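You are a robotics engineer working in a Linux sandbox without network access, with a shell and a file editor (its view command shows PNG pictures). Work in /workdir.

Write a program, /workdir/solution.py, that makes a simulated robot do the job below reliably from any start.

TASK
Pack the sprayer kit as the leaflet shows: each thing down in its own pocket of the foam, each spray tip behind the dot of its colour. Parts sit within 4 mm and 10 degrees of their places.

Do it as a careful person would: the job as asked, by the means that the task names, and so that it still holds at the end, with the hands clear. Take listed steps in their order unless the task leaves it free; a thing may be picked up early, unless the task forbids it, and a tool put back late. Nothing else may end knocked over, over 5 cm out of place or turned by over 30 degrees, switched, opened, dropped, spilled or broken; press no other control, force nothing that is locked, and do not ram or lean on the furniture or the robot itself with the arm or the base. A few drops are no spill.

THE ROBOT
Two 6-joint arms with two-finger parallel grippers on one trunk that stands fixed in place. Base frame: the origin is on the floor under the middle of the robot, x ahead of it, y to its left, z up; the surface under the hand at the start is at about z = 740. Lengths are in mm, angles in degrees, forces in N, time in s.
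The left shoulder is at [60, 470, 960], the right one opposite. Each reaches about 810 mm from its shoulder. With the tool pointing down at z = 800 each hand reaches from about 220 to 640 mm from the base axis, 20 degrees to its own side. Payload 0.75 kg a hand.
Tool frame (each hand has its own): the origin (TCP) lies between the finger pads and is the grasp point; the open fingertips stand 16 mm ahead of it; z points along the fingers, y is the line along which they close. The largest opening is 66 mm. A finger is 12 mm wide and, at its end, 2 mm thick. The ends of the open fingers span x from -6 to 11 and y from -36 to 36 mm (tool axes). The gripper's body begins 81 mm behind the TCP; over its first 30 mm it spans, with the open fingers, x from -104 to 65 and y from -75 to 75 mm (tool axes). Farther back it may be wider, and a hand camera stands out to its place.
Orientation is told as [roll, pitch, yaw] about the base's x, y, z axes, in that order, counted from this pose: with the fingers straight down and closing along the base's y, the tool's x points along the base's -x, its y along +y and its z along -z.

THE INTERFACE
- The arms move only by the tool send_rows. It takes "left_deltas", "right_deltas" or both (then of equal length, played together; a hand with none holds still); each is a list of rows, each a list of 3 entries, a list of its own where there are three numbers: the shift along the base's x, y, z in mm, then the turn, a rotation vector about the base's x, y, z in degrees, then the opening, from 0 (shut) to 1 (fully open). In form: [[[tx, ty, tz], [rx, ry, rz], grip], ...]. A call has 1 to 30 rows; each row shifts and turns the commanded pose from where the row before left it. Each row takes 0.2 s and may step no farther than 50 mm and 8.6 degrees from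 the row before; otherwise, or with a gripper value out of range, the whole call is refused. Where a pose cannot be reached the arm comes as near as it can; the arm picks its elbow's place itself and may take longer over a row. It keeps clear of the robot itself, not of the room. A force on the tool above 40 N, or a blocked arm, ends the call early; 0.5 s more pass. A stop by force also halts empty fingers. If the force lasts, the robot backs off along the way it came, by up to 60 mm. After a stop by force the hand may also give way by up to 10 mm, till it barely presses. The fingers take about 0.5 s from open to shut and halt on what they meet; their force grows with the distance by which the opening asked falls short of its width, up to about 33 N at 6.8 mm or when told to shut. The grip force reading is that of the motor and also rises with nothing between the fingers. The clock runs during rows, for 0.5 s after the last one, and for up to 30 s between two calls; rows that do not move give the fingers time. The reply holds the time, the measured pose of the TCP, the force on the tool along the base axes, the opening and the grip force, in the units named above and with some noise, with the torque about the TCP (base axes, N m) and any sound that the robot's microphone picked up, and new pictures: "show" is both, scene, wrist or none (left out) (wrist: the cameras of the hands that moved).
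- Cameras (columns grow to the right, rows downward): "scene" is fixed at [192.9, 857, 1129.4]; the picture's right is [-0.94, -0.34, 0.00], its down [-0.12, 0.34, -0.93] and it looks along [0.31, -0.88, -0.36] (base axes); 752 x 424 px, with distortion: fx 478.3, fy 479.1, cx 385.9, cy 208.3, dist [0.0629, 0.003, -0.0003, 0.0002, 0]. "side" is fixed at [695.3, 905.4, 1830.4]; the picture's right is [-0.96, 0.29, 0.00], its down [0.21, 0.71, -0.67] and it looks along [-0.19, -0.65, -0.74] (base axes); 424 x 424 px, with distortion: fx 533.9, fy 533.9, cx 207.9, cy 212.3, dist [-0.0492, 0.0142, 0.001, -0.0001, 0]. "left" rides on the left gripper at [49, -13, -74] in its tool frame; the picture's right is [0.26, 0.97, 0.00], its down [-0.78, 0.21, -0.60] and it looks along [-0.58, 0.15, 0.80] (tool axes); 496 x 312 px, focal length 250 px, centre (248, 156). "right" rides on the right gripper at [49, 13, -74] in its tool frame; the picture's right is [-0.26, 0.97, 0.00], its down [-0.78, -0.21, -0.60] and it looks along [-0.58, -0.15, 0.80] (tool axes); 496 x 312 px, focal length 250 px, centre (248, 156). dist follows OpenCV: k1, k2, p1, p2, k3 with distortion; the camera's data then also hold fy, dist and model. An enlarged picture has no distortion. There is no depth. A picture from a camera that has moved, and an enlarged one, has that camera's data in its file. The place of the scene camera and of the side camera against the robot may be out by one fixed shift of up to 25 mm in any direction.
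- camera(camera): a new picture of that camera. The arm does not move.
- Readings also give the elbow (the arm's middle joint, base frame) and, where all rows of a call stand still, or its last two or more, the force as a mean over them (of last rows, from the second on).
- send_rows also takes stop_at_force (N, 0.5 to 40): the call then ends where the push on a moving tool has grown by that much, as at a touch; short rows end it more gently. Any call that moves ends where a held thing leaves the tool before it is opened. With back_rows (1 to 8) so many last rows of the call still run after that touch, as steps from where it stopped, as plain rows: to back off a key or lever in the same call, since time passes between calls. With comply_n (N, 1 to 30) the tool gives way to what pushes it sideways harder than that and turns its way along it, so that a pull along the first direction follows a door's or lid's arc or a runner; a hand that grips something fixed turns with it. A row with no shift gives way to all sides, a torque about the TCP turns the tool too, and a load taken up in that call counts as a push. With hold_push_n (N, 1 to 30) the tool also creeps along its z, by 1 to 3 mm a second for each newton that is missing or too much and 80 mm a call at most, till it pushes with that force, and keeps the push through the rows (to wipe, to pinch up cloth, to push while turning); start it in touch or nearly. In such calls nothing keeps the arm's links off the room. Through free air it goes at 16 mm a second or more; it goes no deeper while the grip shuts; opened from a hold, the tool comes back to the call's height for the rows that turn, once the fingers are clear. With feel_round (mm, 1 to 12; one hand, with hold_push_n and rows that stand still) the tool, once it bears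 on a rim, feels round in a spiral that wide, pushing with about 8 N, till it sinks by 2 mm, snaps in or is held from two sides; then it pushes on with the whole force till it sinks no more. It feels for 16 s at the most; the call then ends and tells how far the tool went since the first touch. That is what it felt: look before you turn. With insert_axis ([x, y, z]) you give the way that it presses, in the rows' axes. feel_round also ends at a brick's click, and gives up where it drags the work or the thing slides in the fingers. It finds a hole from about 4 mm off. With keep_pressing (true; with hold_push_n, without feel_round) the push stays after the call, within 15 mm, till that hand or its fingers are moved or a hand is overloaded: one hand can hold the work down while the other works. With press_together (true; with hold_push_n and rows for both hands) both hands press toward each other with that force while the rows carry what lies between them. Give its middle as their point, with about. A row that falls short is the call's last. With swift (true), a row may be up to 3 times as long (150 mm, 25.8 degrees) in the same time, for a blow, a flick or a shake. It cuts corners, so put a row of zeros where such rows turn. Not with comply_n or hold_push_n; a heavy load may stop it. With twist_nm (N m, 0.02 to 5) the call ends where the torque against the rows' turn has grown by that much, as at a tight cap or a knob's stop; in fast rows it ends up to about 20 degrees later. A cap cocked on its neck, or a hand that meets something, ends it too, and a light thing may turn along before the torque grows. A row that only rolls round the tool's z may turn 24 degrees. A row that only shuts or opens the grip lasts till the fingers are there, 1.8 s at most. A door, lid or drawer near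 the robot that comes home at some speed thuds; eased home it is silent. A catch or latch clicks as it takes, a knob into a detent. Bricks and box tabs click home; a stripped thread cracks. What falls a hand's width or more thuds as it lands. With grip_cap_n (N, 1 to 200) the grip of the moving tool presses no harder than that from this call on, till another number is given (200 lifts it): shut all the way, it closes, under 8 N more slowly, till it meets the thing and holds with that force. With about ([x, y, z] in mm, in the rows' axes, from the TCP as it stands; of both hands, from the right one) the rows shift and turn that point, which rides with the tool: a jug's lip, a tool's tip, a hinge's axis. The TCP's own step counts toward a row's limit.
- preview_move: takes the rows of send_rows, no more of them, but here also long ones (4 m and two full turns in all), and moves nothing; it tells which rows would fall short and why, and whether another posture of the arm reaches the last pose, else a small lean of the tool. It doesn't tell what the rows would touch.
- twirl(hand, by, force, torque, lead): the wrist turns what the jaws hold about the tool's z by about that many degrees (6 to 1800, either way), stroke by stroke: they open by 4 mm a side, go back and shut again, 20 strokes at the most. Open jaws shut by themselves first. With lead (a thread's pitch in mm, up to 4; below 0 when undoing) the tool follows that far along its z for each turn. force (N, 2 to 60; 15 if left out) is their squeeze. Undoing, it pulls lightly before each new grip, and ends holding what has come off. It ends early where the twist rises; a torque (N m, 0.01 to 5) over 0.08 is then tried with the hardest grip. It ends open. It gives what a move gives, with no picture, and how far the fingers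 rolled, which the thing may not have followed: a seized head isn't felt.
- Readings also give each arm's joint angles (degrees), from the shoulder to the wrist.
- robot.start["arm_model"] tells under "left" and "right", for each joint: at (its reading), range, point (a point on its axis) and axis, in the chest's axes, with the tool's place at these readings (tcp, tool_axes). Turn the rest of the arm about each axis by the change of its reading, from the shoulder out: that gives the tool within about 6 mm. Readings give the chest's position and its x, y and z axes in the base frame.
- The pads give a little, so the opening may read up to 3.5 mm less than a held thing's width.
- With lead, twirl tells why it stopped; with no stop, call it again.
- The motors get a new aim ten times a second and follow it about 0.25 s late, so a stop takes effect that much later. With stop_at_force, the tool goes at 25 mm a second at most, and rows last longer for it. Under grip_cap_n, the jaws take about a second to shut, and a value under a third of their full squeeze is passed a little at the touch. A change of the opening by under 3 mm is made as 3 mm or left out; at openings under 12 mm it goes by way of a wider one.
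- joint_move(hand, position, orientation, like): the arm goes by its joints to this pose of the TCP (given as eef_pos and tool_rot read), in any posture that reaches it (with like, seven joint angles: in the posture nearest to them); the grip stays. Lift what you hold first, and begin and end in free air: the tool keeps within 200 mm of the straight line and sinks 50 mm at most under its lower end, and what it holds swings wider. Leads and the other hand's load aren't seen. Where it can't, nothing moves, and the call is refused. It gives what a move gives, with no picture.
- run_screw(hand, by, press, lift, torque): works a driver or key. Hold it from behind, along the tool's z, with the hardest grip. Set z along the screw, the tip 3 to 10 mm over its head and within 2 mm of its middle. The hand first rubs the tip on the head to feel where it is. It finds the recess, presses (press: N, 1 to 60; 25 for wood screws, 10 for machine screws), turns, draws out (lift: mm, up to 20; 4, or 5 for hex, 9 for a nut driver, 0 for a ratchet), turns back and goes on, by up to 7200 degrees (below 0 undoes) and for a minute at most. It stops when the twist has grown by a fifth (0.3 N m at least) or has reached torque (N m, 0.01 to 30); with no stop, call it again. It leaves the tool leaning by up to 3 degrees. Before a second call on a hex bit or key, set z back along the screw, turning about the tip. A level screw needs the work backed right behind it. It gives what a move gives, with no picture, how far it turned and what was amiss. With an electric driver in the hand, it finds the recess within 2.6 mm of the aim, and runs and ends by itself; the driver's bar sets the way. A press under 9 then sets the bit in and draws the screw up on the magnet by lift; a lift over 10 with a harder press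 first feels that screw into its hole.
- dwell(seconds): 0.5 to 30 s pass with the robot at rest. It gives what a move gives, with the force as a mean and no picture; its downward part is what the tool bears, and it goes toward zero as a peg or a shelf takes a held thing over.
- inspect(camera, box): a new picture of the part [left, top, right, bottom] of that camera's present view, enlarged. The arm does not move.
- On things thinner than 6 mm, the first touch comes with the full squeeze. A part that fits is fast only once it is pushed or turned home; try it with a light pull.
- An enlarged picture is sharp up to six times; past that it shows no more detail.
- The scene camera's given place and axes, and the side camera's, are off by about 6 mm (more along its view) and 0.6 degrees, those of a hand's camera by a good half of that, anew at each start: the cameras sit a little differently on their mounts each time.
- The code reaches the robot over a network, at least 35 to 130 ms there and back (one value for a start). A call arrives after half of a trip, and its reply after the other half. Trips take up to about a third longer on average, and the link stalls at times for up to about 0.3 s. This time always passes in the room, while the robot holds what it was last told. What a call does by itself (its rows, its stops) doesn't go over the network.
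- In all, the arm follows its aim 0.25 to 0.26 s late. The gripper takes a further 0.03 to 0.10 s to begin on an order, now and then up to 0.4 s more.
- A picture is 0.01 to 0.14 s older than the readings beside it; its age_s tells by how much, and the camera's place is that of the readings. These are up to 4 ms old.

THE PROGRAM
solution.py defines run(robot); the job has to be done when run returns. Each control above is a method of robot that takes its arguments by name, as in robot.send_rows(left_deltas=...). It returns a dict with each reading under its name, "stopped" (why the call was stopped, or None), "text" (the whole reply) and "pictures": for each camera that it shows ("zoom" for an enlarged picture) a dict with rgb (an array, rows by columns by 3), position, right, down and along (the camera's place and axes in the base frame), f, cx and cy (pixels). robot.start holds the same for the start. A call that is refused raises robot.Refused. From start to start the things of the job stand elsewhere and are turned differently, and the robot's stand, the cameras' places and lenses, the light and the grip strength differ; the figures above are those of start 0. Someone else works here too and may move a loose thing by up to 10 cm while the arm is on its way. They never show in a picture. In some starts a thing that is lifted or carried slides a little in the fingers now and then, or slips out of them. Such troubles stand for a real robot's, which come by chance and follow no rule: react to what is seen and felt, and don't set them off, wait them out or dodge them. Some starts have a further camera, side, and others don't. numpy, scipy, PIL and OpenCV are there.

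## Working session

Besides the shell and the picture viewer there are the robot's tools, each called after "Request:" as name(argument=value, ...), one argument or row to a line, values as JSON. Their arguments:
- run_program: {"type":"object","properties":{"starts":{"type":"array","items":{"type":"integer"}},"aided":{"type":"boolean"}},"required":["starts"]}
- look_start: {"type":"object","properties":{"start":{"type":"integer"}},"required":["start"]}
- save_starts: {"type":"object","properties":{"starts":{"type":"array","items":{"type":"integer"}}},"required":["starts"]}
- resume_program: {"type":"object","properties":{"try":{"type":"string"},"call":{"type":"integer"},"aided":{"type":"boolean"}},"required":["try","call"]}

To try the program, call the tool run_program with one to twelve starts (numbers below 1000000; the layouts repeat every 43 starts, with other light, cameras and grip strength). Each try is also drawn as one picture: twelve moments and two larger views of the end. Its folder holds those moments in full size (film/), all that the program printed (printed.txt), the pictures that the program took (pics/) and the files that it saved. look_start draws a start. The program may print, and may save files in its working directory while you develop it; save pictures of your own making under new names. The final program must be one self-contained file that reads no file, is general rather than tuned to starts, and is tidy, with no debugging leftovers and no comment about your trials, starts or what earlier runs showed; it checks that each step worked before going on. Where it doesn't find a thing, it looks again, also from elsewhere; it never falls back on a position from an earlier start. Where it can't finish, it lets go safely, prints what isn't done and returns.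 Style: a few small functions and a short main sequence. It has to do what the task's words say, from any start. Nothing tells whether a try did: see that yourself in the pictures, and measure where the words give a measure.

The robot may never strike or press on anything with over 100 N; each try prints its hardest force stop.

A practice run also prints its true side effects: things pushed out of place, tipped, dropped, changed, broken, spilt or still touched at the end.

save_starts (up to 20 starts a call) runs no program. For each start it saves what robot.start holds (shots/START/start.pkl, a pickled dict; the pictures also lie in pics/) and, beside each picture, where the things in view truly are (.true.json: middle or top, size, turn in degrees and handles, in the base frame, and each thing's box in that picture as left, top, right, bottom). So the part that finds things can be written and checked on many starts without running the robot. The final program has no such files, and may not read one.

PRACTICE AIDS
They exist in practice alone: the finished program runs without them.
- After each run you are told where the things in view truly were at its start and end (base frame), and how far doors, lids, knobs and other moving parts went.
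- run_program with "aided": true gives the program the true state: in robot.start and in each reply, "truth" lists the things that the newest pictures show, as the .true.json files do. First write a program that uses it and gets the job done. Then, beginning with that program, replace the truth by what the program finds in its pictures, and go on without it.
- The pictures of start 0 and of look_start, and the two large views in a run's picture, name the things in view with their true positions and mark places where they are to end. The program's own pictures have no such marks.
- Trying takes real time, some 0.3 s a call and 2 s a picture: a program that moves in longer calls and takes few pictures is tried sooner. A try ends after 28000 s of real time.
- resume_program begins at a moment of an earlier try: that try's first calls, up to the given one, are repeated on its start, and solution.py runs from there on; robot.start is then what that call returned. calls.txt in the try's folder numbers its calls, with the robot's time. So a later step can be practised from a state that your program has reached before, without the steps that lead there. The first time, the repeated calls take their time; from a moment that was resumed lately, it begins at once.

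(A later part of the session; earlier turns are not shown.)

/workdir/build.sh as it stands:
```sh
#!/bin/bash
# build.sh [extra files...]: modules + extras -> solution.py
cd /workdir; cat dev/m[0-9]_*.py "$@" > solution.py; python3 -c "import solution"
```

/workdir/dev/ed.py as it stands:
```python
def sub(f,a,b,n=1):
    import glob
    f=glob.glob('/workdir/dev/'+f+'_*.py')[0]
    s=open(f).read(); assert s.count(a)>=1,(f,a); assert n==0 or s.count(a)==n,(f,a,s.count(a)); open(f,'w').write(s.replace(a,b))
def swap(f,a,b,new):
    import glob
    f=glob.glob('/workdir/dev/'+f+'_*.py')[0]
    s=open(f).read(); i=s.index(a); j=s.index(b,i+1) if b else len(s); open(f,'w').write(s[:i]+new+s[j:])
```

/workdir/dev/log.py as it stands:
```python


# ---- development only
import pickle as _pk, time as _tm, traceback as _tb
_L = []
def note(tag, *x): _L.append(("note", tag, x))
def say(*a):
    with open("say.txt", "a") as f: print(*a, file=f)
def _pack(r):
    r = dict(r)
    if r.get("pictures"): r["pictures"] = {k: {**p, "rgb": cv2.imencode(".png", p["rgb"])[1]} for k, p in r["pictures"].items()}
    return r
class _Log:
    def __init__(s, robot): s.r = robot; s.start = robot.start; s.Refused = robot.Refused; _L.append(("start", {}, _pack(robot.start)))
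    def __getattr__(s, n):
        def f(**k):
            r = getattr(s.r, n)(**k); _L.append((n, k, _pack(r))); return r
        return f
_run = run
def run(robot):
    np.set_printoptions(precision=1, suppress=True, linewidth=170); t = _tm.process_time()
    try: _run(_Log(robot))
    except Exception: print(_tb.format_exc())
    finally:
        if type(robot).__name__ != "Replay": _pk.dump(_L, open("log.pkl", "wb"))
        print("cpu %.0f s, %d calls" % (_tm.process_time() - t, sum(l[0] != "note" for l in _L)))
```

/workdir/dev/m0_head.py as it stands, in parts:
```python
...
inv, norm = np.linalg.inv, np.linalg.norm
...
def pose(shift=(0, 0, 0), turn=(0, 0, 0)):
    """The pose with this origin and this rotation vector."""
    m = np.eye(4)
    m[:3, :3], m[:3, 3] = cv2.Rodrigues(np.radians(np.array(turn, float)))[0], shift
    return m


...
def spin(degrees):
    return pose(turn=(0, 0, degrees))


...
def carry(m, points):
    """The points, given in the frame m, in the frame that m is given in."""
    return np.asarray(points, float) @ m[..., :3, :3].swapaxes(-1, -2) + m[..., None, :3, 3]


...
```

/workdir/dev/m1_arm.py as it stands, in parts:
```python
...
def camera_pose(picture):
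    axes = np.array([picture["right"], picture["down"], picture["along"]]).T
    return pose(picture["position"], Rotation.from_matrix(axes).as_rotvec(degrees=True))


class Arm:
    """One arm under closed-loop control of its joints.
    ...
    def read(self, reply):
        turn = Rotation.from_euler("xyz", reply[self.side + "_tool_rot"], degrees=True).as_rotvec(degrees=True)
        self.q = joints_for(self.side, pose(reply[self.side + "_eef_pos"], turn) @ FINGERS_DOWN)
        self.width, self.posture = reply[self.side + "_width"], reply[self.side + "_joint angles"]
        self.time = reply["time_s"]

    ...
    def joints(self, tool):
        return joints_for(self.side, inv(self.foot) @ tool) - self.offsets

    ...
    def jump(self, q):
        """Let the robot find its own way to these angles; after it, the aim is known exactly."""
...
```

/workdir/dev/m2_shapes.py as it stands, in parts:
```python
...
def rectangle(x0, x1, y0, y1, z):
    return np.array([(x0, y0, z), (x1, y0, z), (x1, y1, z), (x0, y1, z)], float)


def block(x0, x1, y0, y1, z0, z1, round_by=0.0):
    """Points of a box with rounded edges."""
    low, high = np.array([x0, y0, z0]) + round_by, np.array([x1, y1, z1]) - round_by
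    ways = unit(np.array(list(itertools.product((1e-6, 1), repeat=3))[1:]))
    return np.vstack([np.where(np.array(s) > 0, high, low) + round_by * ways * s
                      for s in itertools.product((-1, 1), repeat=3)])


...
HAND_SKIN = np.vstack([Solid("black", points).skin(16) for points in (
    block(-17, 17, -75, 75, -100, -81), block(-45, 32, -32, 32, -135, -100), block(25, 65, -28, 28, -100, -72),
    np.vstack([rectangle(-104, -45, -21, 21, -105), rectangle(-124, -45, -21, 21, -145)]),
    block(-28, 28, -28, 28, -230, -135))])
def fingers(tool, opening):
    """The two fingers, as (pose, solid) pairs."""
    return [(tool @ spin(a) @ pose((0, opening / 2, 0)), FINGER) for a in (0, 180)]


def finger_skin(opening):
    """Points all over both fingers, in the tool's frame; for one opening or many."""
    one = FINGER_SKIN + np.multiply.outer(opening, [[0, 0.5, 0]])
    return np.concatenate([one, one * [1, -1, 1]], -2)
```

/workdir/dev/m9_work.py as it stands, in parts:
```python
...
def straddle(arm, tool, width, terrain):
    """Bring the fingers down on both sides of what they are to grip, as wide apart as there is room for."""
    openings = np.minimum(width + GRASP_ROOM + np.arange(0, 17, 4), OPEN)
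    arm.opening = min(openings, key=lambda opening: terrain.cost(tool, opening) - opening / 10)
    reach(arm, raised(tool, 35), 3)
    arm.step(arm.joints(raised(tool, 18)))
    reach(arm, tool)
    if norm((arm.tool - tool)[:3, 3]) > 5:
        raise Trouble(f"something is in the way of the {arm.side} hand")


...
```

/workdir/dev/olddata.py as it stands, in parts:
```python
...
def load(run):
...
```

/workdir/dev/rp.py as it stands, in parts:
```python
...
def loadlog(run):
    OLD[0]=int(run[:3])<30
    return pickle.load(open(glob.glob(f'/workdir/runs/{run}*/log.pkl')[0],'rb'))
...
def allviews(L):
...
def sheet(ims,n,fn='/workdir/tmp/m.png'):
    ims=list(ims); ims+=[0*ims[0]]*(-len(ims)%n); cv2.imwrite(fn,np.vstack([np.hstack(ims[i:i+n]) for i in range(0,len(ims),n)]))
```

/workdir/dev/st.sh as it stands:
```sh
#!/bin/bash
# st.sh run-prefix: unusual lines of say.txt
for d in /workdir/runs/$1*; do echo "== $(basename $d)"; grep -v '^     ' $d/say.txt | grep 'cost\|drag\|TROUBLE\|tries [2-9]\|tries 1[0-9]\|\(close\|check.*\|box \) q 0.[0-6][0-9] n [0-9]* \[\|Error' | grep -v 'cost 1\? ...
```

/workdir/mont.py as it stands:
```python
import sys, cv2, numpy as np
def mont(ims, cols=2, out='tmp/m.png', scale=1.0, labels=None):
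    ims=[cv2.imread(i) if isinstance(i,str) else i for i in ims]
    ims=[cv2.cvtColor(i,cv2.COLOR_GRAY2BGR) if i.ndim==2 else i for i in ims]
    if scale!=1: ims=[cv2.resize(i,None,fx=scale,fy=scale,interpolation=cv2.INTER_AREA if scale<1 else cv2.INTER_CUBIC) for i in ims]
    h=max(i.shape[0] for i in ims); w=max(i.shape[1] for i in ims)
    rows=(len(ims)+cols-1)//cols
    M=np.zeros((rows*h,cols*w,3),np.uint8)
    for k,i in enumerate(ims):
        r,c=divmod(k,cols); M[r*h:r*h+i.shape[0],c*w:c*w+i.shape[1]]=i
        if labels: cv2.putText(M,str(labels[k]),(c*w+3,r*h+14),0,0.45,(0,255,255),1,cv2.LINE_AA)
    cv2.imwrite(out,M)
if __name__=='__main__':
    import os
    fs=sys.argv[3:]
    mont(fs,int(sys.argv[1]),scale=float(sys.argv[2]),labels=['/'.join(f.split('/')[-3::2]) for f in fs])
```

```bash
cd /workdir && dev/st.sh 031
```

```text
== 031_start46
battery right cost 73 total 73 lean 28  None
  tries 99
TROUBLE the adaptor does not go into its pocket 
  tries 4 spare 0.1
filter right cost 45 total 45 lean 51  None
TROUBLE the right arm was stopped: stopped in row 4 (right hand): the force on the tool passed its limit at 40 N (the re
filter right cost 45 total 45 lean 43  None
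  box  q 0.69 n 231 [-0.3 -0.2 -0.1  0.1 -0.2  0.  -0.1]
== 031_start47
TROUBLE something is in the way of the right hand 
TROUBLE something is in the way of the right hand 
TROUBLE something is in the way of the right hand 
TROUBLE something is in the way of the right hand 
TROUBLE something is in the way of the right hand 
TROUBLE something is in the way of the right hand 
TROUBLE something is in the way of the right hand 
TROUBLE something is in the way of the right hand 
brush left cost 5 total 62 lean 30 ('stop', array([ 358., -130.,  777.]), 0) None
adaptor right cost 9286 total inf lean 20  None
drag [-40.  -69.3   0. ] right cost 1 [ -89.2 -132.5   65. ]
  tries 3 spare 0.0
  box  q 0.65 n 363 [ 0.1 -0.6 -0.  -0.  -0.1 -0.  -0.4]
TROUBLE something is in the way of the right hand 
TROUBLE something is in the way of the right hand 
TROUBLE something is in the way of the right hand 
  box  q 0.69 n 223 [-0.2  0.6 -0.1  0.1  0.   0.2  0.2]
drag [43.1 67.7  0. ] right cost 0 [ -90.  -132.5   64.5]
== 031_start55
  box  q 0.59 n 186 [-0.1 -0.   0.1  0.1  0.2 -0.1  0.1]
brush left cost 10 total 87 lean 32 ('stop', array([365.3, 333.4, 785. ]), 90) None
TROUBLE the brush is not properly between the fingers 
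  box  q 0.61 n 196 [-0.1 -0.4  0.1  0.2  0.2 -0.1  0.1]
  tries 2 spare 3.0
  tries 3 spare 2.2
  box  q 0.64 n 210 [ 0.2 -0.1  0.1  0.1  0.1 -0.   0.1]
  tries 4 spare 2.4
  box  q 0.61 n 201 [-0.3 -0.2  0.1  0.1  0.1  0.   0.1]
  tries 5 spare 2.4
  tries 6 spare 2.8
  box  q 0.61 n 203 [-0.1  0.   0.   0.1  0.1  0.1  0.1]
brush left cost 11 total 87 lean 27 ('stop', array([355.9, 308.7, 785. ]), 90) None
TROUBLE the brush is not properly between the fingers 
  box  q 0.62 n 192 [-0.2  0.2 -0.1 -0.1 -0.1 -0.  -0. ]
  tries 9 spare 2.1
  tries 11 spare 2.0
  tries 13 spare 1.4
  box  q 0.66 n 182 [ 0.  -0.5  0.   0.1  0.1 -0.1  0.1]
== 031_start58
sprayer left cost 2 total 342 lean 3 ('stop', array([552.7, 561.1, 737.2]), 3) None
cable hank left cost 9286 total inf lean 20  sprayer
TROUBLE there is no hold on the cable hank 
cable hank left cost 9286 total inf lean 19  sprayer
TROUBLE there is no hold on the cable hank 
cable hank left cost 9286 total inf lean 19  sprayer
TROUBLE there is no hold on the cable hank 
sprayer left cost 2 total 342 lean 3 ('stop', array([565.6, 521.5, 737.2]), 3) None
bottle left cost 1 total 67 lean 20 ('stop', array([378. , 589.9, 740. ]), 0) sprayer
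sprayer left cost 2 total 342 lean 3 ('stop', array([618.9, 507.3, 737.2]), 3) None
sprayer left cost 2 total 342 lean 3 ('stop', array([519.5, 497.6, 737.2]), 3) None
drag [-20.   34.6   0. ] left cost 0 [177.5 105.   64.5]
bottle left cost 848 total inf lean 25  None
drag [40.  0.  0.] left cost 0 [  0.  132.5  64.5]
cable hank left cost 9286 total inf lean 21  None
drag [-80.   0.   0.] left cost 0 [ -0.  132.5  64.5]
battery right cost 6 total 136 lean 40 ('stop', array([484. ,  50. , 799.3]), 0) None
drag [-40.   69.3   0. ] left cost 0 [177.5 105.8  65. ]
battery left cost 21 total 21 lean 35  None
  check cup q 0.44 n 175 [ -3.7   0.1  -7.9 -10.5  18.4  -0.5   0.4]
  check cup q 0.41 n 268 [ 0.6  0.6 -8.5 -2.5 -1.6 -0.2  0.5]
TROUBLE the cup does not lie as expected 
  close q 0.68 n 127 [ 0.8 -0.2  0.1 -0.1 -0.2 -4.9  0.1]
  tries 2 spare 0.2
  check cup q 0.41 n 176 [ 1.  -1.  -3.  -9.2 -2.2 -0.7  0.7]
  check cup q 0.46 n 314 [  0.4  -1.1  -4.5 -11.4  -0.4   0.3   1.1]
TROUBLE the cup does not lie as expected 
  tries 3 spare 0.3
TROUBLE something is in the way of the left hand 
TROUBLE something is in the way of the left hand 
drag [ 111.6 -100.8    0. ] left cost 0 [119.2 132.5  65. ]
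== 031_start59
sprayer left cost 2 total 343 lean 18 ('stop', array([561.8, 417.6, 737.2]), 3) None
sprayer left cost 2 total 342 lean 2 ('stop', array([605.5, 406.4, 737.2]), 3) None
drag [ 0. 80.  0.] right cost 2 [177.5 -18.5  65.6]
sprayer left cost 2 total 67 lean 2 ('stop', array([570.9, 397.3, 737.2]), 3) None
sprayer left cost 32 total 32 lean 43  None
bottle left cost 3097 total inf lean 50  None
drag [ -0. -40.   0.] right cost 2 [177.5 -18.5  65.6]
adaptor right cost 32 total 32 lean 25  None
drag [  6.7 -30.4   0. ] left cost 3 [-177.5  -20.4   65.3]
== 031_start61
sprayer left cost 4 total 64 lean 28 ('stop', array([ 353.1, -113.2,  774.2]), 3) None
battery right cost 156 total 156 lean 24  None
battery right cost 75 total 75 lean 31  None
  tries 2 spare 1.5
  close q 0.01 n 2 [-4.  -0.7 -0.   0.  -0.   0.2 -0. ]
TROUBLE the cup is not where it was 
  box  q 0.69 n 224 [0.5 0.6 0.  0.1 0.  0.1 0.3]
  box  q 0.69 n 179 [-0.3 -0.5  0.1 -0.1 -0.  -0.2  0.2]
```

```bash
cd /workdir && grep -v '^     ' runs/031_start47/say.txt | grep -n -B8 -A3 'TROUBLE' | cut -c1-150 | sed -n '1,40p;95,150p'; cat tmp/w1.py dev/tr.py
```

```text
75-  close q 0.95 n 169 [ 0.2  0.1 -0.3  0.9  0.4 -0.4  0.1]
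76-  grip 22.8/24.0 q 0.91 n 96 [ 0.4  0.7  0.   0.  -0.1  0.1  0.2] [-0.4  0.7 -0.4]
77-  held q 0.90 n 95 | q 0.92 n 97 [-0.1 -0.1 -0.  -0.6  0.2  0.1  0.2] True
78-  held q 0.86 n 68 | q 0.89 n 70 [ 0.4  0.  -0.7 -0.9 -1.1 -0.7  0.3] True
79-  check cable hank q 0.94 n 517 [ 0.5  0.2 -0.3 -0.8 -0.4 -0.3  0.1]
80-cable hank right cost 14 total 14 lean 29  None
81-  close q 0.92 n 162 [-0.5 -0.3  0.1 -0.2  1.2  0.4  0.1]
82-  close q 0.89 n 157 [ 0.2 -0.1 -0.  -0.6  0.3  0.3  0. ]
83:TROUBLE something is in the way of the right hand 
84-  check cable hank q 0.93 n 511 [ 0.3  0.2  0.2  1.4 -0.9 -0.5  0. ]
85-cable hank right cost 14 total 14 lean 30  None
86-  close q 0.87 n 154 [-0.3 -0.1 -0.2  0.2  1.2 -0.1  0.1]
87-  close q 0.92 n 163 [-0.3  0.2 -0.6 -0.8  0.3  0.4  0. ]
88:TROUBLE something is in the way of the right hand 
89-  check cable hank q 0.92 n 506 [ 0.6 -0.   0.4  1.3 -1.3 -0.5  0. ]
90-cable hank right cost 14 total 14 lean 30  None
91-  close q 0.93 n 173 [-0.4  0.1 -0.2 -0.5  1.2  0.2  0.1]
92-  close q 0.91 n 159 [-0.  -0.4  0.  -0.3  0.2  0.5  0.1]
93:TROUBLE something is in the way of the right hand 
94-  check cable hank q 0.93 n 513 [ 0.3  0.3  0.5  0.7 -0.7 -0.7  0.1]
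95-cable hank right cost 14 total 14 lean 30  None
96-  close q 0.95 n 168 [-0.2  0.4 -0.4 -0.   0.8  0.   0.1]
97-  close q 0.93 n 165 [-0.2 -0.3 -0.4 -0.5  0.2  0.1  0.1]
98:TROUBLE something is in the way of the right hand 
99-  check cable hank q 0.91 n 506 [ 0.5  0.1  0.8  0.1 -1.8 -0.1  0. ]
100-cable hank right cost 14 total 14 lean 30  None
101-  close q 0.94 n 167 [-0.6 -0.2 -0.2 -0.4  1.2  0.1  0.2]
102-  close q 0.94 n 173 [-0.2 -0.  -0.3 -0.5  0.3  0.1  0.2]
103:TROUBLE something is in the way of the right hand 
104-  check cable hank q 0.92 n 506 [ 0.8  0.3  0.4  0.9 -2.2 -0.3  0.1]
105-cable hank right cost 14 total 14 lean 30  None
106-  close q 0.93 n 172 [-0.3 -0.1 -0.4 -0.8  0.9  0.3  0.1]
107-  close q 0.93 n 163 [-0.2 -0.3 -0.2 -0.7  0.3  0.3  0.1]
108:TROUBLE something is in the way of the right hand 
109-  check cable hank q 0.91 n 505 [ 0.4  0.3  0.7  1.3 -0.6 -0.3  0.1]
110-cable hank right cost 14 total 14 lean 30  None
111-  close q 0.92 n 163 [-0.4 -0.3 -0.2  0.1  1.  -0.2  0. ]
112-  close q 0.93 n 163 [ 0.   0.3 -0.2 -0.3  0.1  0.2  0. ]
113:TROUBLE something is in the way of the right hand 
114-  check cable hank q 0.93 n 514 [ 0.2 -0.2  0.4  0.7 -0.3 -0.2  0.1]
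"w1.py run i...: the pictures nearest to these log indices"
exec(open('/workdir/dev/rp.py').read())
L=loadlog(sys.argv[1]); b,V=allviews(L); ims=[]
for i in sys.argv[2:]:
    v=min(V,key=lambda v:abs(v.i-int(i))); im=cv2.convertScaleAbs(bgr(v),alpha=1.3); cv2.putText(im,str(v.i),(3,14),0,0.5,(0,255,0)); ims.append(im)
sheet(ims,2)
"tr.py run name-substring: the truth of a thing whenever it changes"
import sys,pickle,glob
L=pickle.load(open(glob.glob(f'/workdir/runs/{sys.argv[1]}/log.pkl')[0],'rb')); last={}
for i,l in enumerate(L):
    if l[0]!='note' and l[2].get('truth'):
        ts=[t for t in l[2]['truth'] if sys.argv[2] in t['name']]
        for t in ts:
            k=(t['name'],tuple(t['centre']),t['yaw'],t['tilt'])
            if k not in last: print(i,*k)
            last[k]=1
```

```bash
cd /workdir && cat > tmp/c1.py <<'EOF'
"c1.py run tag name n [before after]: calls after the n-th note with this tag and name"
exec(open('/workdir/dev/rp.py').read())
L=loadlog(sys.argv[1]); idx=[i for i,l in enumerate(L) if l[0]=='note' and l[1]==sys.argv[2] and l[2][0]==sys.argv[3]]; print(idx)
i0=idx[int(sys.argv[4])]; a,z=map(int,sys.argv[5:7]) if len(sys.argv)>5 else (0,10)
for i in range(i0-a,i0+z):
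    n,k,r=L[i]
    if n=='note': print(i,'note',k, r[0] if isinstance(r[0],str) else ''); continue
    s=[x for x in('left','right') if x+'_deltas' in k or k.get('hand')==x]
    if not s: print(i,n); continue
    s=s[0]; d=np.array([x[0] for x in k.get(s+'_deltas',[[[0,0,0]]])]).sum(0)
    print(i,s[0],len(k.get(s+'_deltas',[])),d.round(1),np.array(r[s+'_eef_pos']),np.array(r[s+'_tool_rot']),'F',np.array(r[s+'_ft_force']).round(),'w',r[s+'_width'],r['stopped'] or '', 'OOR' if 'out of reach' in r['text'] else '')
EOF
python3 tmp/c1.py 031_start47 close 'cable hank' 3 1 10; python3 dev/tr.py 031_start47 hank | head -20
```

```text
[376, 379, 419, 422, 441, 444, 463, 466, 485, 488, 507, 510, 529, 532, 551, 554, 573, 576, 1320, 1323, 1343, 1346, 1365, 1368, 1388, 1391]
421 camera
422 note close cable hank
423 r 8 [ -0.4   6.5 -10.5] [316.1 159.8 809.5] [ -4.6  31.1 -96. ] F [-13. -25.   2.] w 51.7  
424 r 5 [  4.3   2.8 -14.9] [317.8 162.6 795. ] [ -4.4  31.6 -96.2] F [ -7. -12.   4.] w 51.7  
425 r 5 [ -1.2  -3.5 -24.6] [317.8 162.  779.9] [ -4.6  31.7 -96.6] F [ 0.  2. 11.] w 51.7  
426 r 3 [0.4 2.7 3.5] [318.2 162.1 780.2] [ -4.7  31.8 -96.7] F [ -6. -10.  12.] w 51.7  
427 r 3 [-0.1 -0.2 -1.9] [319.2 163.2 780.5] [ -4.5  31.9 -96.6] F [-14. -26.  10.] w 51.7  
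428 r 3 [0. 0. 0.] [319.  163.2 780.3] [ -4.5  31.8 -96.6] F [-13. -23.   9.] w 57.9  
429 r 8 [ -0.1   0.  119.6] [317.7 161.1 864. ] [ -4.7  31.1 -95.8] F [ 5. 10. -6.] w 57.9  
430 r 25 [ -48.9 -581.5  193.8] [ 274.5 -415.4 1092.9] [ 5.8 -2.2  1.7] F [10.  3.  5.] w 65.8  
431 l 18 [  41.5 -246.6 -273.5] [318.4 178.  827. ] [-8.2 28.4 44.4] F [ 2. -0.  5.] w 65.8  
0 banded cable hank (351.0, 366.0, 749.0) 95.0 0
386 banded cable hank (349.0, 367.0, 834.0) 95.0 0
389 banded cable hank (316.0, 174.0, 832.0) -88.0 2
390 banded cable hank (313.0, 170.0, 832.0) -93.0 2
393 banded cable hank (316.0, 168.0, 762.0) -93.0 1
394 banded cable hank (314.0, 170.0, 761.0) -93.0 1
395 banded cable hank (314.0, 169.0, 759.0) -93.0 1
396 banded cable hank (314.0, 169.0, 757.0) -93.0 1
397 banded cable hank (314.0, 169.0, 755.0) -93.0 1
398 banded cable hank (314.0, 169.0, 752.0) -93.0 1
399 banded cable hank (314.0, 170.0, 750.0) -93.0 1
400 banded cable hank (314.0, 169.0, 750.0) -93.0 1
402 banded cable hank (315.0, 169.0, 749.0) -93.0 0
1400 banded cable hank (312.0, 165.0, 814.0) -93.0 1
1403 banded cable hank (510.0, -69.0, 876.0) 110.0 44
1404 banded cable hank (541.0, -191.0, 869.0) -178.0 2
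1408 banded cable hank (536.0, -193.0, 807.0) -178.0 2
1409 banded cable hank (532.0, -195.0, 803.0) -178.0 2
1410 banded cable hank (536.0, -192.0, 806.0) -178.0 2
1414 banded cable hank (535.0, -194.0, 797.0) -178.0 2
```

```bash
cd /workdir && cat > tmp/c2.py <<'EOF'
exec(open('/workdir/dev/rp.py').read())
L=loadlog('031_start47'); b,V=allviews(L); arm=b.arms[1]
for l in L[:430]:
    if l[0]=='note' and l[1]=='box': box=l[2][0]
cl=L[422][2][2]
for i in (423,424,425,427):
    arm.read(L[i][2]); t=arm.tool; print(i,t[:3,3],arm.q, L[i][2]['right_elbow'])
print('hank',cl[:3,3]); print(t[:3,:3].T)
h=carry(t,HAND_SKIN); hb=carry(inv(box),h); ins=(abs(hb[:,:2])<[185,140]).all(1); j=np.argsort(hb[:,2]+1000*~ins)[:5]; print(hb[j],HAND_SKIN[j])
h=carry(t,finger_skin(52)); hb=carry(inv(box),h); ins=(abs(hb[:,:2])<[185,140]).all(1); j=np.argsort(hb[:,2]+1000*~ins)[:5]; print(hb[j]); print(h[:,2].min())
print([ (t['name'],t['centre']) for t in L[421][2]['truth']])
EOF
python3 tmp/c2.py; python3 tmp/w1.py 031_start47 418 421 433 436; ls runs/031_start47/film
```

```text
423 [312.95 157.56 798.36] [ 63.58  62.73  39.62  19.08  51.2  149.77] [191.0, -207.0, 1044.2]
424 [314.34 160.34 783.85] [ 63.6   64.66  38.75  19.36  49.6  149.47] [191.9, -204.1, 1033.8]
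425 [313.97 159.64 768.76] [ 63.56  65.83  39.4   19.99  47.78 148.9 ] [192.8, -203.1, 1028.0]
427 [315.39 160.87 769.34] [ 63.5   66.2   38.61  19.92  47.98 148.99] [192.9, -203.0, 1027.1]
hank [314.05 165.46 739.85]
[[ 0.06  0.88  0.48]
 [ 1.   -0.06 -0.02]
 [ 0.01  0.48 -0.88]]
[[-155.57   55.07   70.48]
 [-167.94   50.93   74.31]
 [-179.89   52.01   74.48]
 [-178.75   64.6    74.84]
 [-166.08   70.9    78.69]] [[-104.     21.   -105.  ]
 [-106.86    9.   -110.71]
 [-106.86   -3.   -110.71]
 [ -95.57   -3.   -105.  ]
 [ -87.14    9.   -105.  ]]
[[-121.37  138.91   83.9 ]
 [-127.46  139.46   83.99]
 [-120.17  138.37   85.61]
 [-127.47  139.03   85.72]
 [-133.56  139.57   85.8 ]]
751.5731362024602
[('kit box', [487.0, -28.0, 772.0]), ('cordless sprayer', [436.0, -7.0, 777.0]), ('refill bottle', [476.0, -56.0, 777.0]), ('refill bottle', [538.0, -53.0, 777.0]), ('cleaning brush', [455.0, 333.0, 748.0]), ('spare battery', [527.0, -237.0, 749.0]), ('banded cable hank', [315.0, 169.0, 749.0]), ('small funnel', [575.0, -369.0, 762.0]), ('dosing cup', [612.0, -604.0, 761.0]), ('charging adaptor', [484.0, -416.0, 761.0]), ('spray tip', [474.0, -484.0, 755.0]), ('spray tip', [658.0, -512.0, 755.0]), ('spray tip', [611.0, -254.0, 755.0]), ('spare filter', [412.0, -511.0, 764.0]), ('spare filter', [296.0, -349.0, 756.0])]
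00_0s.png
01_53s.png
02_118s.png
03_208s.png
04_359s.png
05_552s.png
06_849s.png
07_1048s.png
08_1289s.png
09_1591s.png
10_1960s.png
11_2311s.png
```

```bash
cd /workdir && cat > tmp/c2.py <<'EOF'
exec(open('/workdir/dev/rp.py').read())
L=loadlog('031_start47'); b,V=allviews(L); arm=b.arms[1]
for c in (422,444,576,1323,1346,1368,1391):
  for l in L[:c]:
    if l[0]=='note' and l[1]=='box': box=l[2][0]
  cl=L[c][2][2]; print('hank',cl[:3,3],'time',L[c+1][2]['time_s'])
  for i in range(c+2,c+7):
    if L[i][0]!='send_rows' or not np.any([x[0] for x in L[i][1]['right_deltas']]): break
    arm.read(L[i][2]); t=arm.tool
    h=carry(t,HAND_SKIN); hb=carry(inv(box),h); ins=(abs(hb[:,:2])<[185,140]).all(1); j=np.argmin(hb[:,2]+1000*~ins)
    print('  ',i,t[:3,3].round(1),arm.q.round(1),np.round(L[i][2]['right_ft_force']),L[i][2]['right_torque'],hb[j].round(),'tip %.1f'%carry(t,finger_skin(52))[:,2].min())
EOF
python3 tmp/c2.py
```

```text
hank [314.05 165.46 739.85] time 685.9
   424 [314.3 160.3 783.8] [ 63.6  64.7  38.8  19.4  49.6 149.5] [ -7. -12.   4.] [-0.35, 0.11, 0.09] [-156.   55.   86.] tip 766.1
   425 [314.  159.6 768.8] [ 63.6  65.8  39.4  20.   47.8 148.9] [ 0.  2. 11.] [-1.78, 0.05, 0.04] [-157.   54.   70.] tip 750.9
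   426 [314.3 159.7 769. ] [ 63.5  65.8  39.4  20.1  47.8 148.8] [ -6. -10.  12.] [-1.54, 0.28, -0.02] [-156.   54.   70.] tip 751.2
   427 [315.4 160.9 769.3] [ 63.5  66.2  38.6  19.9  48.  149. ] [-14. -26.  10.] [-0.58, -0.13, -0.38] [-156.   55.   70.] tip 751.6
hank [313.63 165.82 739.24] time 729.0
   446 [313.7 160.5 782.1] [ 63.3  64.5  39.7  21.2  48.6 148.2] [-12. -23.   5.] [-0.32, 0.1, 0.13] [-156.   54.   82.] tip 763.9
   447 [315.  159.6 770. ] [ 63.2  65.7  39.7  21.2  47.6 148.5] [ 5.  7. 13.] [-2.23, 0.26, -0.04] [-156.   53.   70.] tip 751.8
   448 [316.6 161.4 771.6] [ 63.2  65.5  39.9  21.3  46.7 148.3] [ 7. 12. 14.] [-2.7, 0.31, -0.1] [-155.   55.   70.] tip 753.7
   449 [316.5 161.4 772.1] [ 63.2  65.2  40.5  21.3  46.1 148.3] [-10. -21.  13.] [-1.3, -0.12, -0.29] [-155.   55.   70.] tip 754.2
hank [313.96 166.22 739.07] time 988.7
   578 [313.8 159.2 797.6] [ 63.3  62.4  41.   20.7  49.3 149.4] [-14. -24.   2.] [0.34, -0.08, -0.11] [-158.   53.   97.] tip 779.5
   579 [313.1 159.3 780.2] [ 63.3  64.   41.2  21.4  47.5 148.4] [-0. -1.  4.] [-0.36, 0.12, 0.12] [-158.   53.   79.] tip 762.0
   580 [314.7 160.5 772.6] [ 63.3  64.7  41.5  21.8  45.8 148.3] [ -7. -15.  14.] [-1.85, 0.09, -0.05] [-158.   54.   70.] tip 754.5
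   581 [317.1 163.2 774.3] [ 63.3  64.9  41.   21.5  45.2 148.8] [-10. -19.  15.] [-1.5, -0.02, -0.34] [-157.   56.   70.] tip 756.4
   582 [316.2 163.3 774.3] [ 63.3  64.8  41.1  21.9  45.2 148.2] [10. 18. 17.] [-2.97, 0.21, -0.01] [-156.   56.   70.] tip 756.4
hank [313.84 166.07 739.4 ] time 1930.7
   1325 [314.6 159.4 798.4] [ 63.1  62.5  40.6  21.2  49.6 148.9] [-14. -25.   3.] [0.32, -0.08, -0.11] [-110.  120.   98.] tip 780.2
   1326 [314.6 158.7 778.2] [ 63.1  64.1  41.5  21.8  47.1 147.9] [3. 5. 4.] [-0.36, 0.13, 0.15] [-110.  119.   78.] tip 760.0
   1327 [315.2 160.6 769.9] [ 63.1  65.6  40.1  22.4  46.8 148. ] [-15. -29.  10.] [-0.47, -0.21, -0.23] [-110.  121.   69.] tip 751.5
   1328 [316.  160.  769.7] [ 63.1  65.3  40.8  21.9  46.2 148.3] [-4. -9. 10.] [-1.15, 0.18, -0.03] [-110.  120.   69.] tip 751.5
   1329 [315.9 160.  769.9] [ 63.1  65.1  41.2  22.2  45.9 148. ] [-10. -21.  12.] [-1.12, 0.07, -0.02] [-110.  120.   68.] tip 751.7
hank [313.67 166.14 739.25] time 1975.7
   1348 [313.6 161.3 783. ] [ 63.3  64.2  40.3  21.3  47.9 148.1] [ -9. -15.   4.] [-0.32, 0.08, 0.13] [-110.  122.   83.] tip 764.9
   1349 [313.5 160.5 769.1] [ 63.3  65.5  40.2  21.6  46.9 147.5] [-1. -4. 11.] [-1.59, 0.1, 0.08] [-110.  121.   69.] tip 751.1
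   1350 [316.1 160.2 769.5] [ 63.2  65.4  40.5  21.2  46.4 148.5] [ 6.  9. 14.] [-2.31, 0.5, 0.05] [-110.  120.   69.] tip 751.5
   1351 [316.5 160.1 769.6] [ 63.3  65.3  40.7  20.9  46.2 148.8] [ -3. -11.  16.] [-1.91, 0.44, 0.06] [-110.  120.   69.] tip 751.6
hank [314.09 166.06 739.11] time 2019.6
   1370 [313.3 158.7 797.8] [ 63.6  62.5  40.5  19.5  49.9 149.5] [-14. -25.   3.] [0.21, -0.25, -0.12] [-111.  120.  100.] tip 780.1
   1371 [313.  157.9 776.4] [ 63.5  64.5  40.6  20.1  48.2 148.5] [-5. -9.  4.] [-0.36, 0.1, 0.13] [-111.  119.   79.] tip 758.6
   1372 [314.6 160.2 768.5] [ 63.5  65.4  40.5  20.5  46.4 148.2] [-2. -6. 11.] [-1.5, 0.14, 0.14] [-110.  121.   69.] tip 750.9
   1373 [315.7 160.2 768.8] [ 63.4  65.4  40.5  20.5  46.3 148.7] [ 5.  5. 14.] [-2.26, 0.35, 0.16] [-110.  121.   69.] tip 751.1
   1374 [315.8 160.2 768.8] [ 63.4  65.3  40.8  20.5  46.  148.6] [ -6. -18.  16.] [-1.75, 0.29, 0.08] [-110.  121.   69.] tip 751.1
hank [313.68 165.92 739.26] time 2064.7
   1393 [314.  158.2 779.9] [ 63.2  63.6  42.2  21.5  46.7 147.7] [-2. -4.  4.] [-0.37, 0.06, 0.17] [-110.  119.   80.] tip 761.9
   1394 [313.3 159.5 768.3] [ 63.4  64.7  42.2  21.8  45.2 147.4] [-13. -27.  10.] [-0.65, 0.0, -0.01] [-111.  120.   67.] tip 750.4
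   1395 [313.8 159.3 766.9] [ 63.3  65.4  41.   21.8  46.3 147.7] [-11. -21.  12.] [-0.69, -0.02, -0.19] [-111.  120.   67.] tip 748.8
   1396 [314.1 159.5 767.3] [ 63.3  65.3  41.1  21.8  46.  147.9] [ -5. -12.  16.] [-1.64, 0.17, -0.16] [-111.  120.   67.] tip 749.1
```

View /workdir/tmp/m.png

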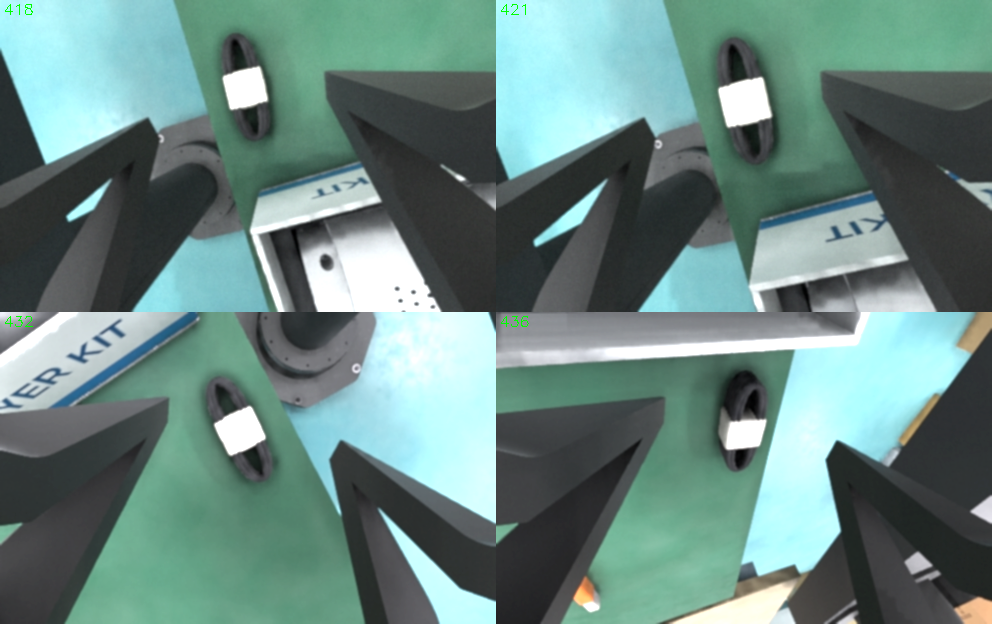

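```bash
cd /workdir && cat > tmp/exp_hand.py <<'EOF'

def run(robot):
    import pickle
    arm = Arm(robot, "left"); sc = robot.start["pictures"]["scene"]; cam = camera_pose(sc); out = []
    for turn in (0, 90, 180):
        tool = cam @ pose((0, 0, 480), (-90, 0, 0)) @ spin(turn + 180) @ pose((20, 0, 110))
        q = arm.joints(tool); print(q)
        if np.isnan(q).any(): continue
        try:
            arm.jump(q)
        except robot.Refused as e:
            print(e); continue
        p = robot.inspect(camera="scene", box=[146, 73, 626, 344])["pictures"]["zoom"]
        out.append((arm.tool, p))
    pickle.dump(out, open("hand.pkl", "wb"))
EOF
cat dev/m0_head.py dev/m1_arm.py dev/m2_shapes.py tmp/exp_hand.py > solution.py
```

```text
(no output)
```

Request:
run_program(
  starts=[0],
  aided=true,
)

```text
start 0: the program ran to its end; ended at 9 s after 6 calls; force stops 0; side effects: none; picture: runs/032_start0/film.png
truly, at the start (base frame, mm): kit box middle [547.0, -60.0, 772.0], turned -93.0 degrees; cordless sprayer middle [619.0, 277.0, 764.0], turned -92.0 degrees; refill bottle middle [559.0, 225.0, 762.0], turned -91.0 degrees; refill bottle middle [437.0, 178.0, 762.0], turned -94.0 degrees; cleaning brush middle [414.0, 431.0, 748.0], turned -43.0 degrees; spare battery middle [616.0, -283.0, 749.0], turned -21.0 degrees; banded cable hank middle [427.0, 291.0, 749.0], turned 113.0 degrees; small funnel middle [686.0, -536.0, 762.0], turned 39.0 degrees; dosing cup middle [581.0, -620.0, 761.0], turned 8.0 degrees; charging adaptor middle [602.0, -446.0, 761.0], turned 17.0 degrees; spray tip middle [515.0, -412.0, 755.0], turned -61.0 degrees; spray tip middle [510.0, -362.0, 755.0], turned -106.0 degrees; spray tip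 middle [547.0, -291.0, 755.0], turned 32.0 degrees; spare filter middle [354.0, -545.0, 756.0], turned 91.0 degrees; spare filter middle [613.0, -373.0, 756.0], turned -116.0 degrees; kitting board middle [428.0, -410.0, 746.0], turned -90.0 degrees
truly, at the end (base frame, mm): kit box middle [547.0, -60.0, 772.0], turned -93.0 degrees; cordless sprayer middle [619.0, 277.0, 764.0], turned -92.0 degrees; refill bottle middle [559.0, 225.0, 762.0], turned -91.0 degrees; refill bottle middle [437.0, 178.0, 762.0], turned -94.0 degrees; cleaning brush middle [414.0, 431.0, 748.0], turned -43.0 degrees; spare battery middle [616.0, -283.0, 749.0], turned -21.0 degrees; banded cable hank middle [427.0, 291.0, 749.0], turned 113.0 degrees; small funnel middle [686.0, -536.0, 762.0], turned 39.0 degrees; dosing cup middle [581.0, -620.0, 761.0], turned 8.0 degrees; charging adaptor middle [602.0, -446.0, 761.0], turned 17.0 degrees; spray tip middle [515.0, -412.0, 755.0], turned -61.0 degrees; spray tip middle [510.0, -362.0, 755.0], turned -106.0 degrees; spray tip middle [547.0, -291.0, 755.0], turned 32.0 degrees; spare filter middle [354.0, -545.0, 756.0], turned 91.0 degrees; spare filter middle [613.0, -373.0, 756.0], turned -116.0 degrees; kitting board middle [428.0, -410.0, 746.0], turned -90.0 degrees
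[-10.64865186   8.00924564 125.61784028  21.08649456  59.0562903
 136.80679081]
[ -15.47405436    8.05010339  127.47315583   20.05388649   58.48956691
 -137.73503293]
[-14.70972658   2.90836902 132.82898221  20.33606728  58.10412598
 -47.23229989]
```

```bash
cd /workdir && ./build.sh dev/log.py && cat > tmp/h1.py <<'EOF'
exec(open('/workdir/dev/rp.py').read())
out=pickle.load(open('/workdir/runs/032_start0/hand.pkl','rb')); ims=[]
for tool,p in out:
    im=cv2.convertScaleAbs(p['rgb'][...,::-1].copy(),alpha=2.2); c=inv(camera_pose(p))@tool
    pr=lambda P:(carry(c,P)[:,:2]/carry(c,P)[:,2:]*p['f']+[p['cx'],p['cy']])
    for pts in (block(-17, 17, -75, 75, -100, -81), block(-45, 32, -32, 32, -135, -100), block(25, 65, -28, 28, -100, -72),
      np.vstack([rectangle(-104, -45, -21, 21, -105), rectangle(-124, -45, -21, 21, -145)]), block(-28, 28, -28, 28, -230, -135))+tuple(carry(a,s.points) for a,s in fingers(np.eye(4),66)):
        cv2.polylines(im,[cv2.convexHull(pr(pts).astype(np.int32))],True,(0,255,255),1)
    ims.append(im)
sheet(ims,2)
EOF
python3 tmp/h1.py
```

```text
(no output)
```

View /workdir/tmp/m.png

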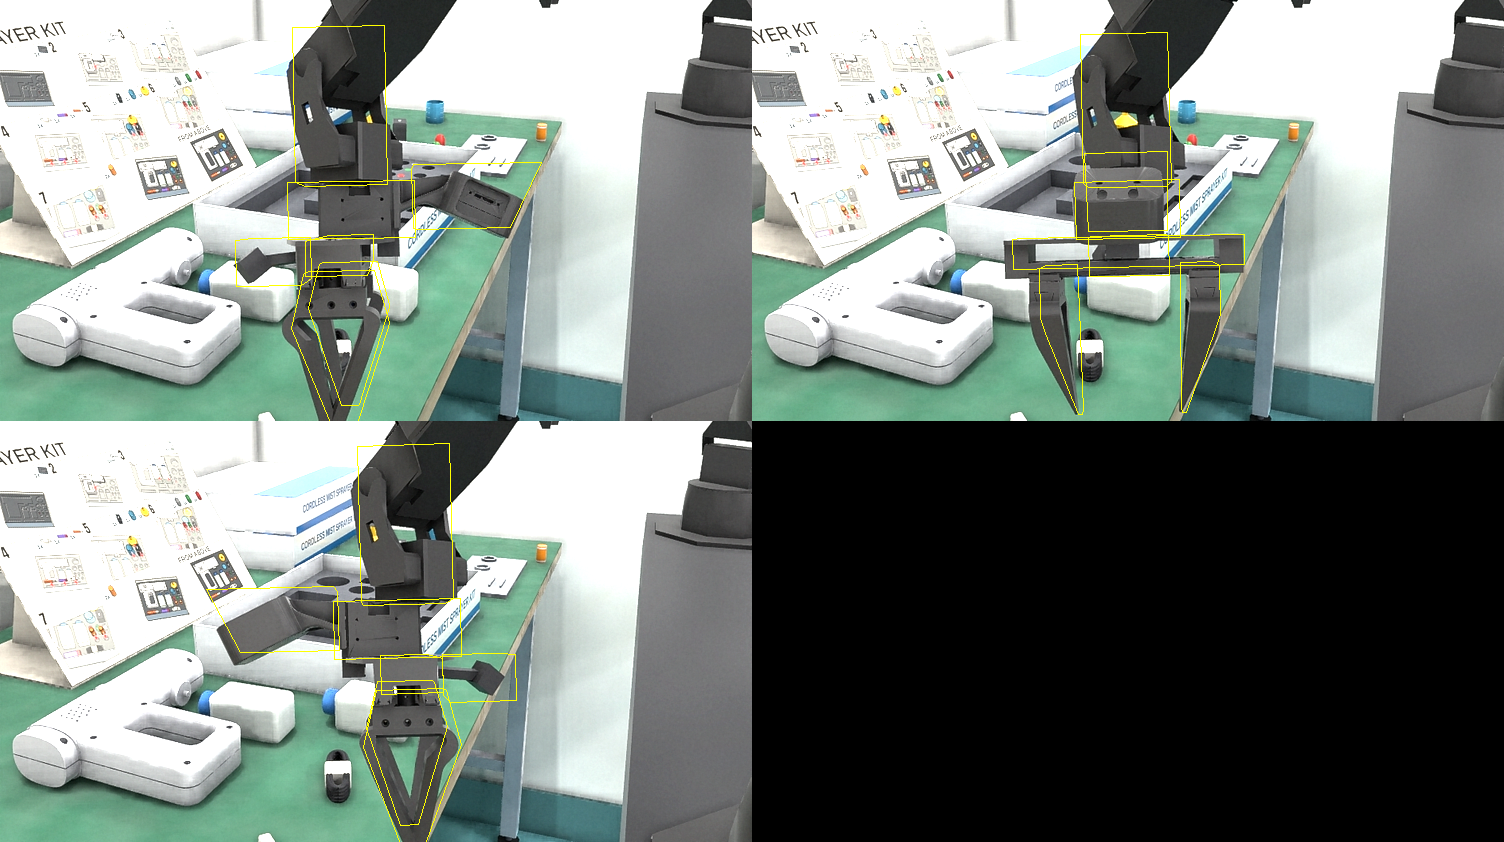

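```bash
cd /workdir && cat > tmp/e.py <<'EOF'
import sys; sys.path.insert(0,'dev')
from ed import *
sub('m2','np.vstack([rectangle(-104, -45, -21, 21, -105), rectangle(-124, -45, -21, 21, -145)])','np.vstack([rectangle(-108, -45, -23, 23, -97), rectangle(-128, -45, -23, 23, -145)])')
sub('m9','''    if norm((arm.tool - tool)[:3, 3]) > 5:
''','''    if norm((arm.tool - tool)[:3, 3]) > 5:
        arm.snags.append(arm.q)
''')
EOF
python3 tmp/e.py; grep -n 'brush\|TROUBLE\|tries\|rivals' runs/031_start55/say.txt | sed -n '1,200p' | awk '/brush left/{f=1} f' | head -50 | cut -c1-140; python3 dev/tr.py 031_start55 brush | awk 'NR%4==1' | head -50
```

```text
101:brush left cost 3 total 3 lean 20  None
111:  tries 1 spare 2.0
115:  rivals [32. 19. 32.]
116:  check brush q 0.95 n 336 [ 0.5 -1.8  3.  -3.6  1.2 -0.2  0.1]
122:  rivals [44. 35. 53.]
123:  check brush q 0.89 n 596 [ 0.2  1.   1.6  0.5  0.2  0.1 -1.5]
124:brush left cost 10 total 87 lean 32 ('stop', array([365.3, 333.4, 785. ]), 90) None
128:TROUBLE the brush is not properly between the fingers 
129:  find brush 0.52 (array([308.7,  83.6, 782.2]), 6) [0.52, 0.4, 0.37, 0.32, 0.27, 0.21]
133:  rivals [31. 22. 33.]
134:  check brush q 0.94 n 335 [-0.  -0.5 -1.1 -0.5 -2.5  0.3  0.1]
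140:  rivals [46. 35. 48.]
141:  check brush q 0.93 n 498 [ 0.1 -0.7 -0.9 -0.5 -3.2  0.2  0.1]
142:brush left cost 2 total 2 lean 21  None
152:  tries 2 spare 3.0
156:  rivals [31. 24. 35.]
157:  check brush q 0.92 n 339 [ 0.5  1.4  4.3  4.5  2.2 -0.6  0.1]
163:  rivals [49. 43. 31.]
164:  check brush q 0.96 n 511 [ 0.7  1.7  3.2  5.2 -0.9 -1.   0. ]
165:brush left cost 2 total 2 lean 15  None
175:  tries 3 spare 2.2
179:  rivals [31. 25. 31.]
180:  check brush q 0.94 n 325 [-0.2  1.5  3.3  5.3  0.5  0.4  0.1]
186:  rivals [45. 34. 47.]
187:  check brush q 0.94 n 482 [-0.3  1.3  3.3  5.5  0.8  0.3  0. ]
188:brush left cost 2 total 2 lean 15  None
198:  tries 4 spare 2.4
202:  rivals [31. 20. 31.]
203:  check brush q 0.92 n 332 [ 0.5 -2.7  3.1 -3.9  1.2  0.   0.1]
209:  rivals [43. 33. 50.]
210:  check brush q 0.90 n 477 [ 0.6 -3.2  3.2 -3.6  1.5 -0.1  0.1]
211:brush left cost 2 total 2 lean 21  None
221:  tries 5 spare 2.4
225:  rivals [31. 22. 35.]
226:  check brush q 0.92 n 336 [-0.4  1.6  4.2  5.4  1.2 -0.5  0.1]
232:  rivals [49. 35. 30.]
233:  check brush q 0.96 n 516 [-0.4  1.4  3.2  5.4  0.9 -0.5 -0.1]
234:brush left cost 2 total 2 lean 15  None
244:  tries 6 spare 2.8
248:  rivals [31. 19. 32.]
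249:  check brush q 0.93 n 334 [-0.  -3.2  3.2 -4.   1.2 -0.5  0.1]
255:  rivals [43. 33. 52.]
256:  check brush q 0.89 n 586 [ 0.2  1.1  1.6  0.9  4.3 -0.2 -1.2]
257:brush left cost 11 total 87 lean 27 ('stop', array([355.9, 308.7, 785. ]), 90) None
261:TROUBLE the brush is not properly between the fingers 
262:  find brush 0.56 (array([307.3,  81.8, 782.5]), 6) [0.56, 0.41, 0.39, 0.39, 0.38, 0.36]
266:  rivals [29. 21. 34.]
267:  check brush q 0.94 n 307 [ 0.3  0.1 -1.1  0.4  2.8 -0.2 -0. ]
273:  rivals [42. 32. 38.]
274:  check brush q 0.88 n 480 [ 0.8 -0.4 -0.4 -0.3 -3.6  0.2 -0.3]
0 cleaning brush (311.0, 286.0, 748.0) -175.0 0
453 cleaning brush (312.0, 85.0, 803.0) -97.0 0
460 cleaning brush (314.0, 82.0, 790.0) -97.0 1
464 cleaning brush (314.0, 83.0, 783.0) -98.0 1
468 cleaning brush (315.0, 81.0, 781.0) -98.0 4
565 cleaning brush (317.0, 84.0, 868.0) -97.0 1
575 cleaning brush (316.0, 84.0, 791.0) -98.0 1
579 cleaning brush (315.0, 85.0, 784.0) -99.0 1
627 cleaning brush (315.0, 85.0, 863.0) -98.0 5
635 cleaning brush (316.0, 84.0, 802.0) -98.0 1
642 cleaning brush (314.0, 86.0, 790.0) -98.0 1
647 cleaning brush (315.0, 85.0, 783.0) -97.0 2
695 cleaning brush (315.0, 82.0, 863.0) -98.0 0
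705 cleaning brush (317.0, 81.0, 795.0) -98.0 0
709 cleaning brush (316.0, 82.0, 787.0) -98.0 0
714 cleaning brush (316.0, 80.0, 781.0) -98.0 3
762 cleaning brush (317.0, 82.0, 870.0) -98.0 1
772 cleaning brush (314.0, 85.0, 792.0) -98.0 0
776 cleaning brush (315.0, 85.0, 785.0) -98.0 0
831 cleaning brush (314.0, 81.0, 806.0) -98.0 2
839 cleaning brush (314.0, 81.0, 787.0) -98.0 1
843 cleaning brush (315.0, 80.0, 783.0) -98.0 1
888 cleaning brush (315.0, 80.0, 782.0) -98.0 8
945 cleaning brush (313.0, 82.0, 868.0) -98.0 1
955 cleaning brush (318.0, 84.0, 796.0) -98.0 1
959 cleaning brush (318.0, 84.0, 788.0) -98.0 1
965 cleaning brush (318.0, 84.0, 785.0) -98.0 1
969 cleaning brush (316.0, 84.0, 800.0) -98.0 1
976 cleaning brush (315.0, 83.0, 793.0) -98.0 0
980 cleaning brush (314.0, 84.0, 786.0) -98.0 0
993 cleaning brush (317.0, 79.0, 796.0) -98.0 1
998 cleaning brush (316.0, 80.0, 787.0) -98.0 1
1002 cleaning brush (316.0, 80.0, 782.0) -98.0 2
1049 cleaning brush (316.0, 83.0, 867.0) -98.0 1
1059 cleaning brush (318.0, 86.0, 789.0) -98.0 2
1064 cleaning brush (318.0, 86.0, 783.0) -98.0 3
1071 cleaning brush (318.0, 84.0, 802.0) -98.0 5
1078 cleaning brush (315.0, 80.0, 798.0) -98.0 4
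1082 cleaning brush (314.0, 82.0, 792.0) -98.0 4
1087 cleaning brush (315.0, 82.0, 786.0) -98.0 3
1137 cleaning brush (316.0, 82.0, 868.0) -98.0 1
1146 cleaning brush (318.0, 82.0, 794.0) -98.0 1
1150 cleaning brush (318.0, 82.0, 785.0) -98.0 1
1156 cleaning brush (319.0, 83.0, 799.0) -98.0 0
1164 cleaning brush (318.0, 82.0, 793.0) -98.0 1
1168 cleaning brush (315.0, 84.0, 782.0) -98.0 0
1240 cleaning brush (316.0, 83.0, 778.0) -98.0 0
```

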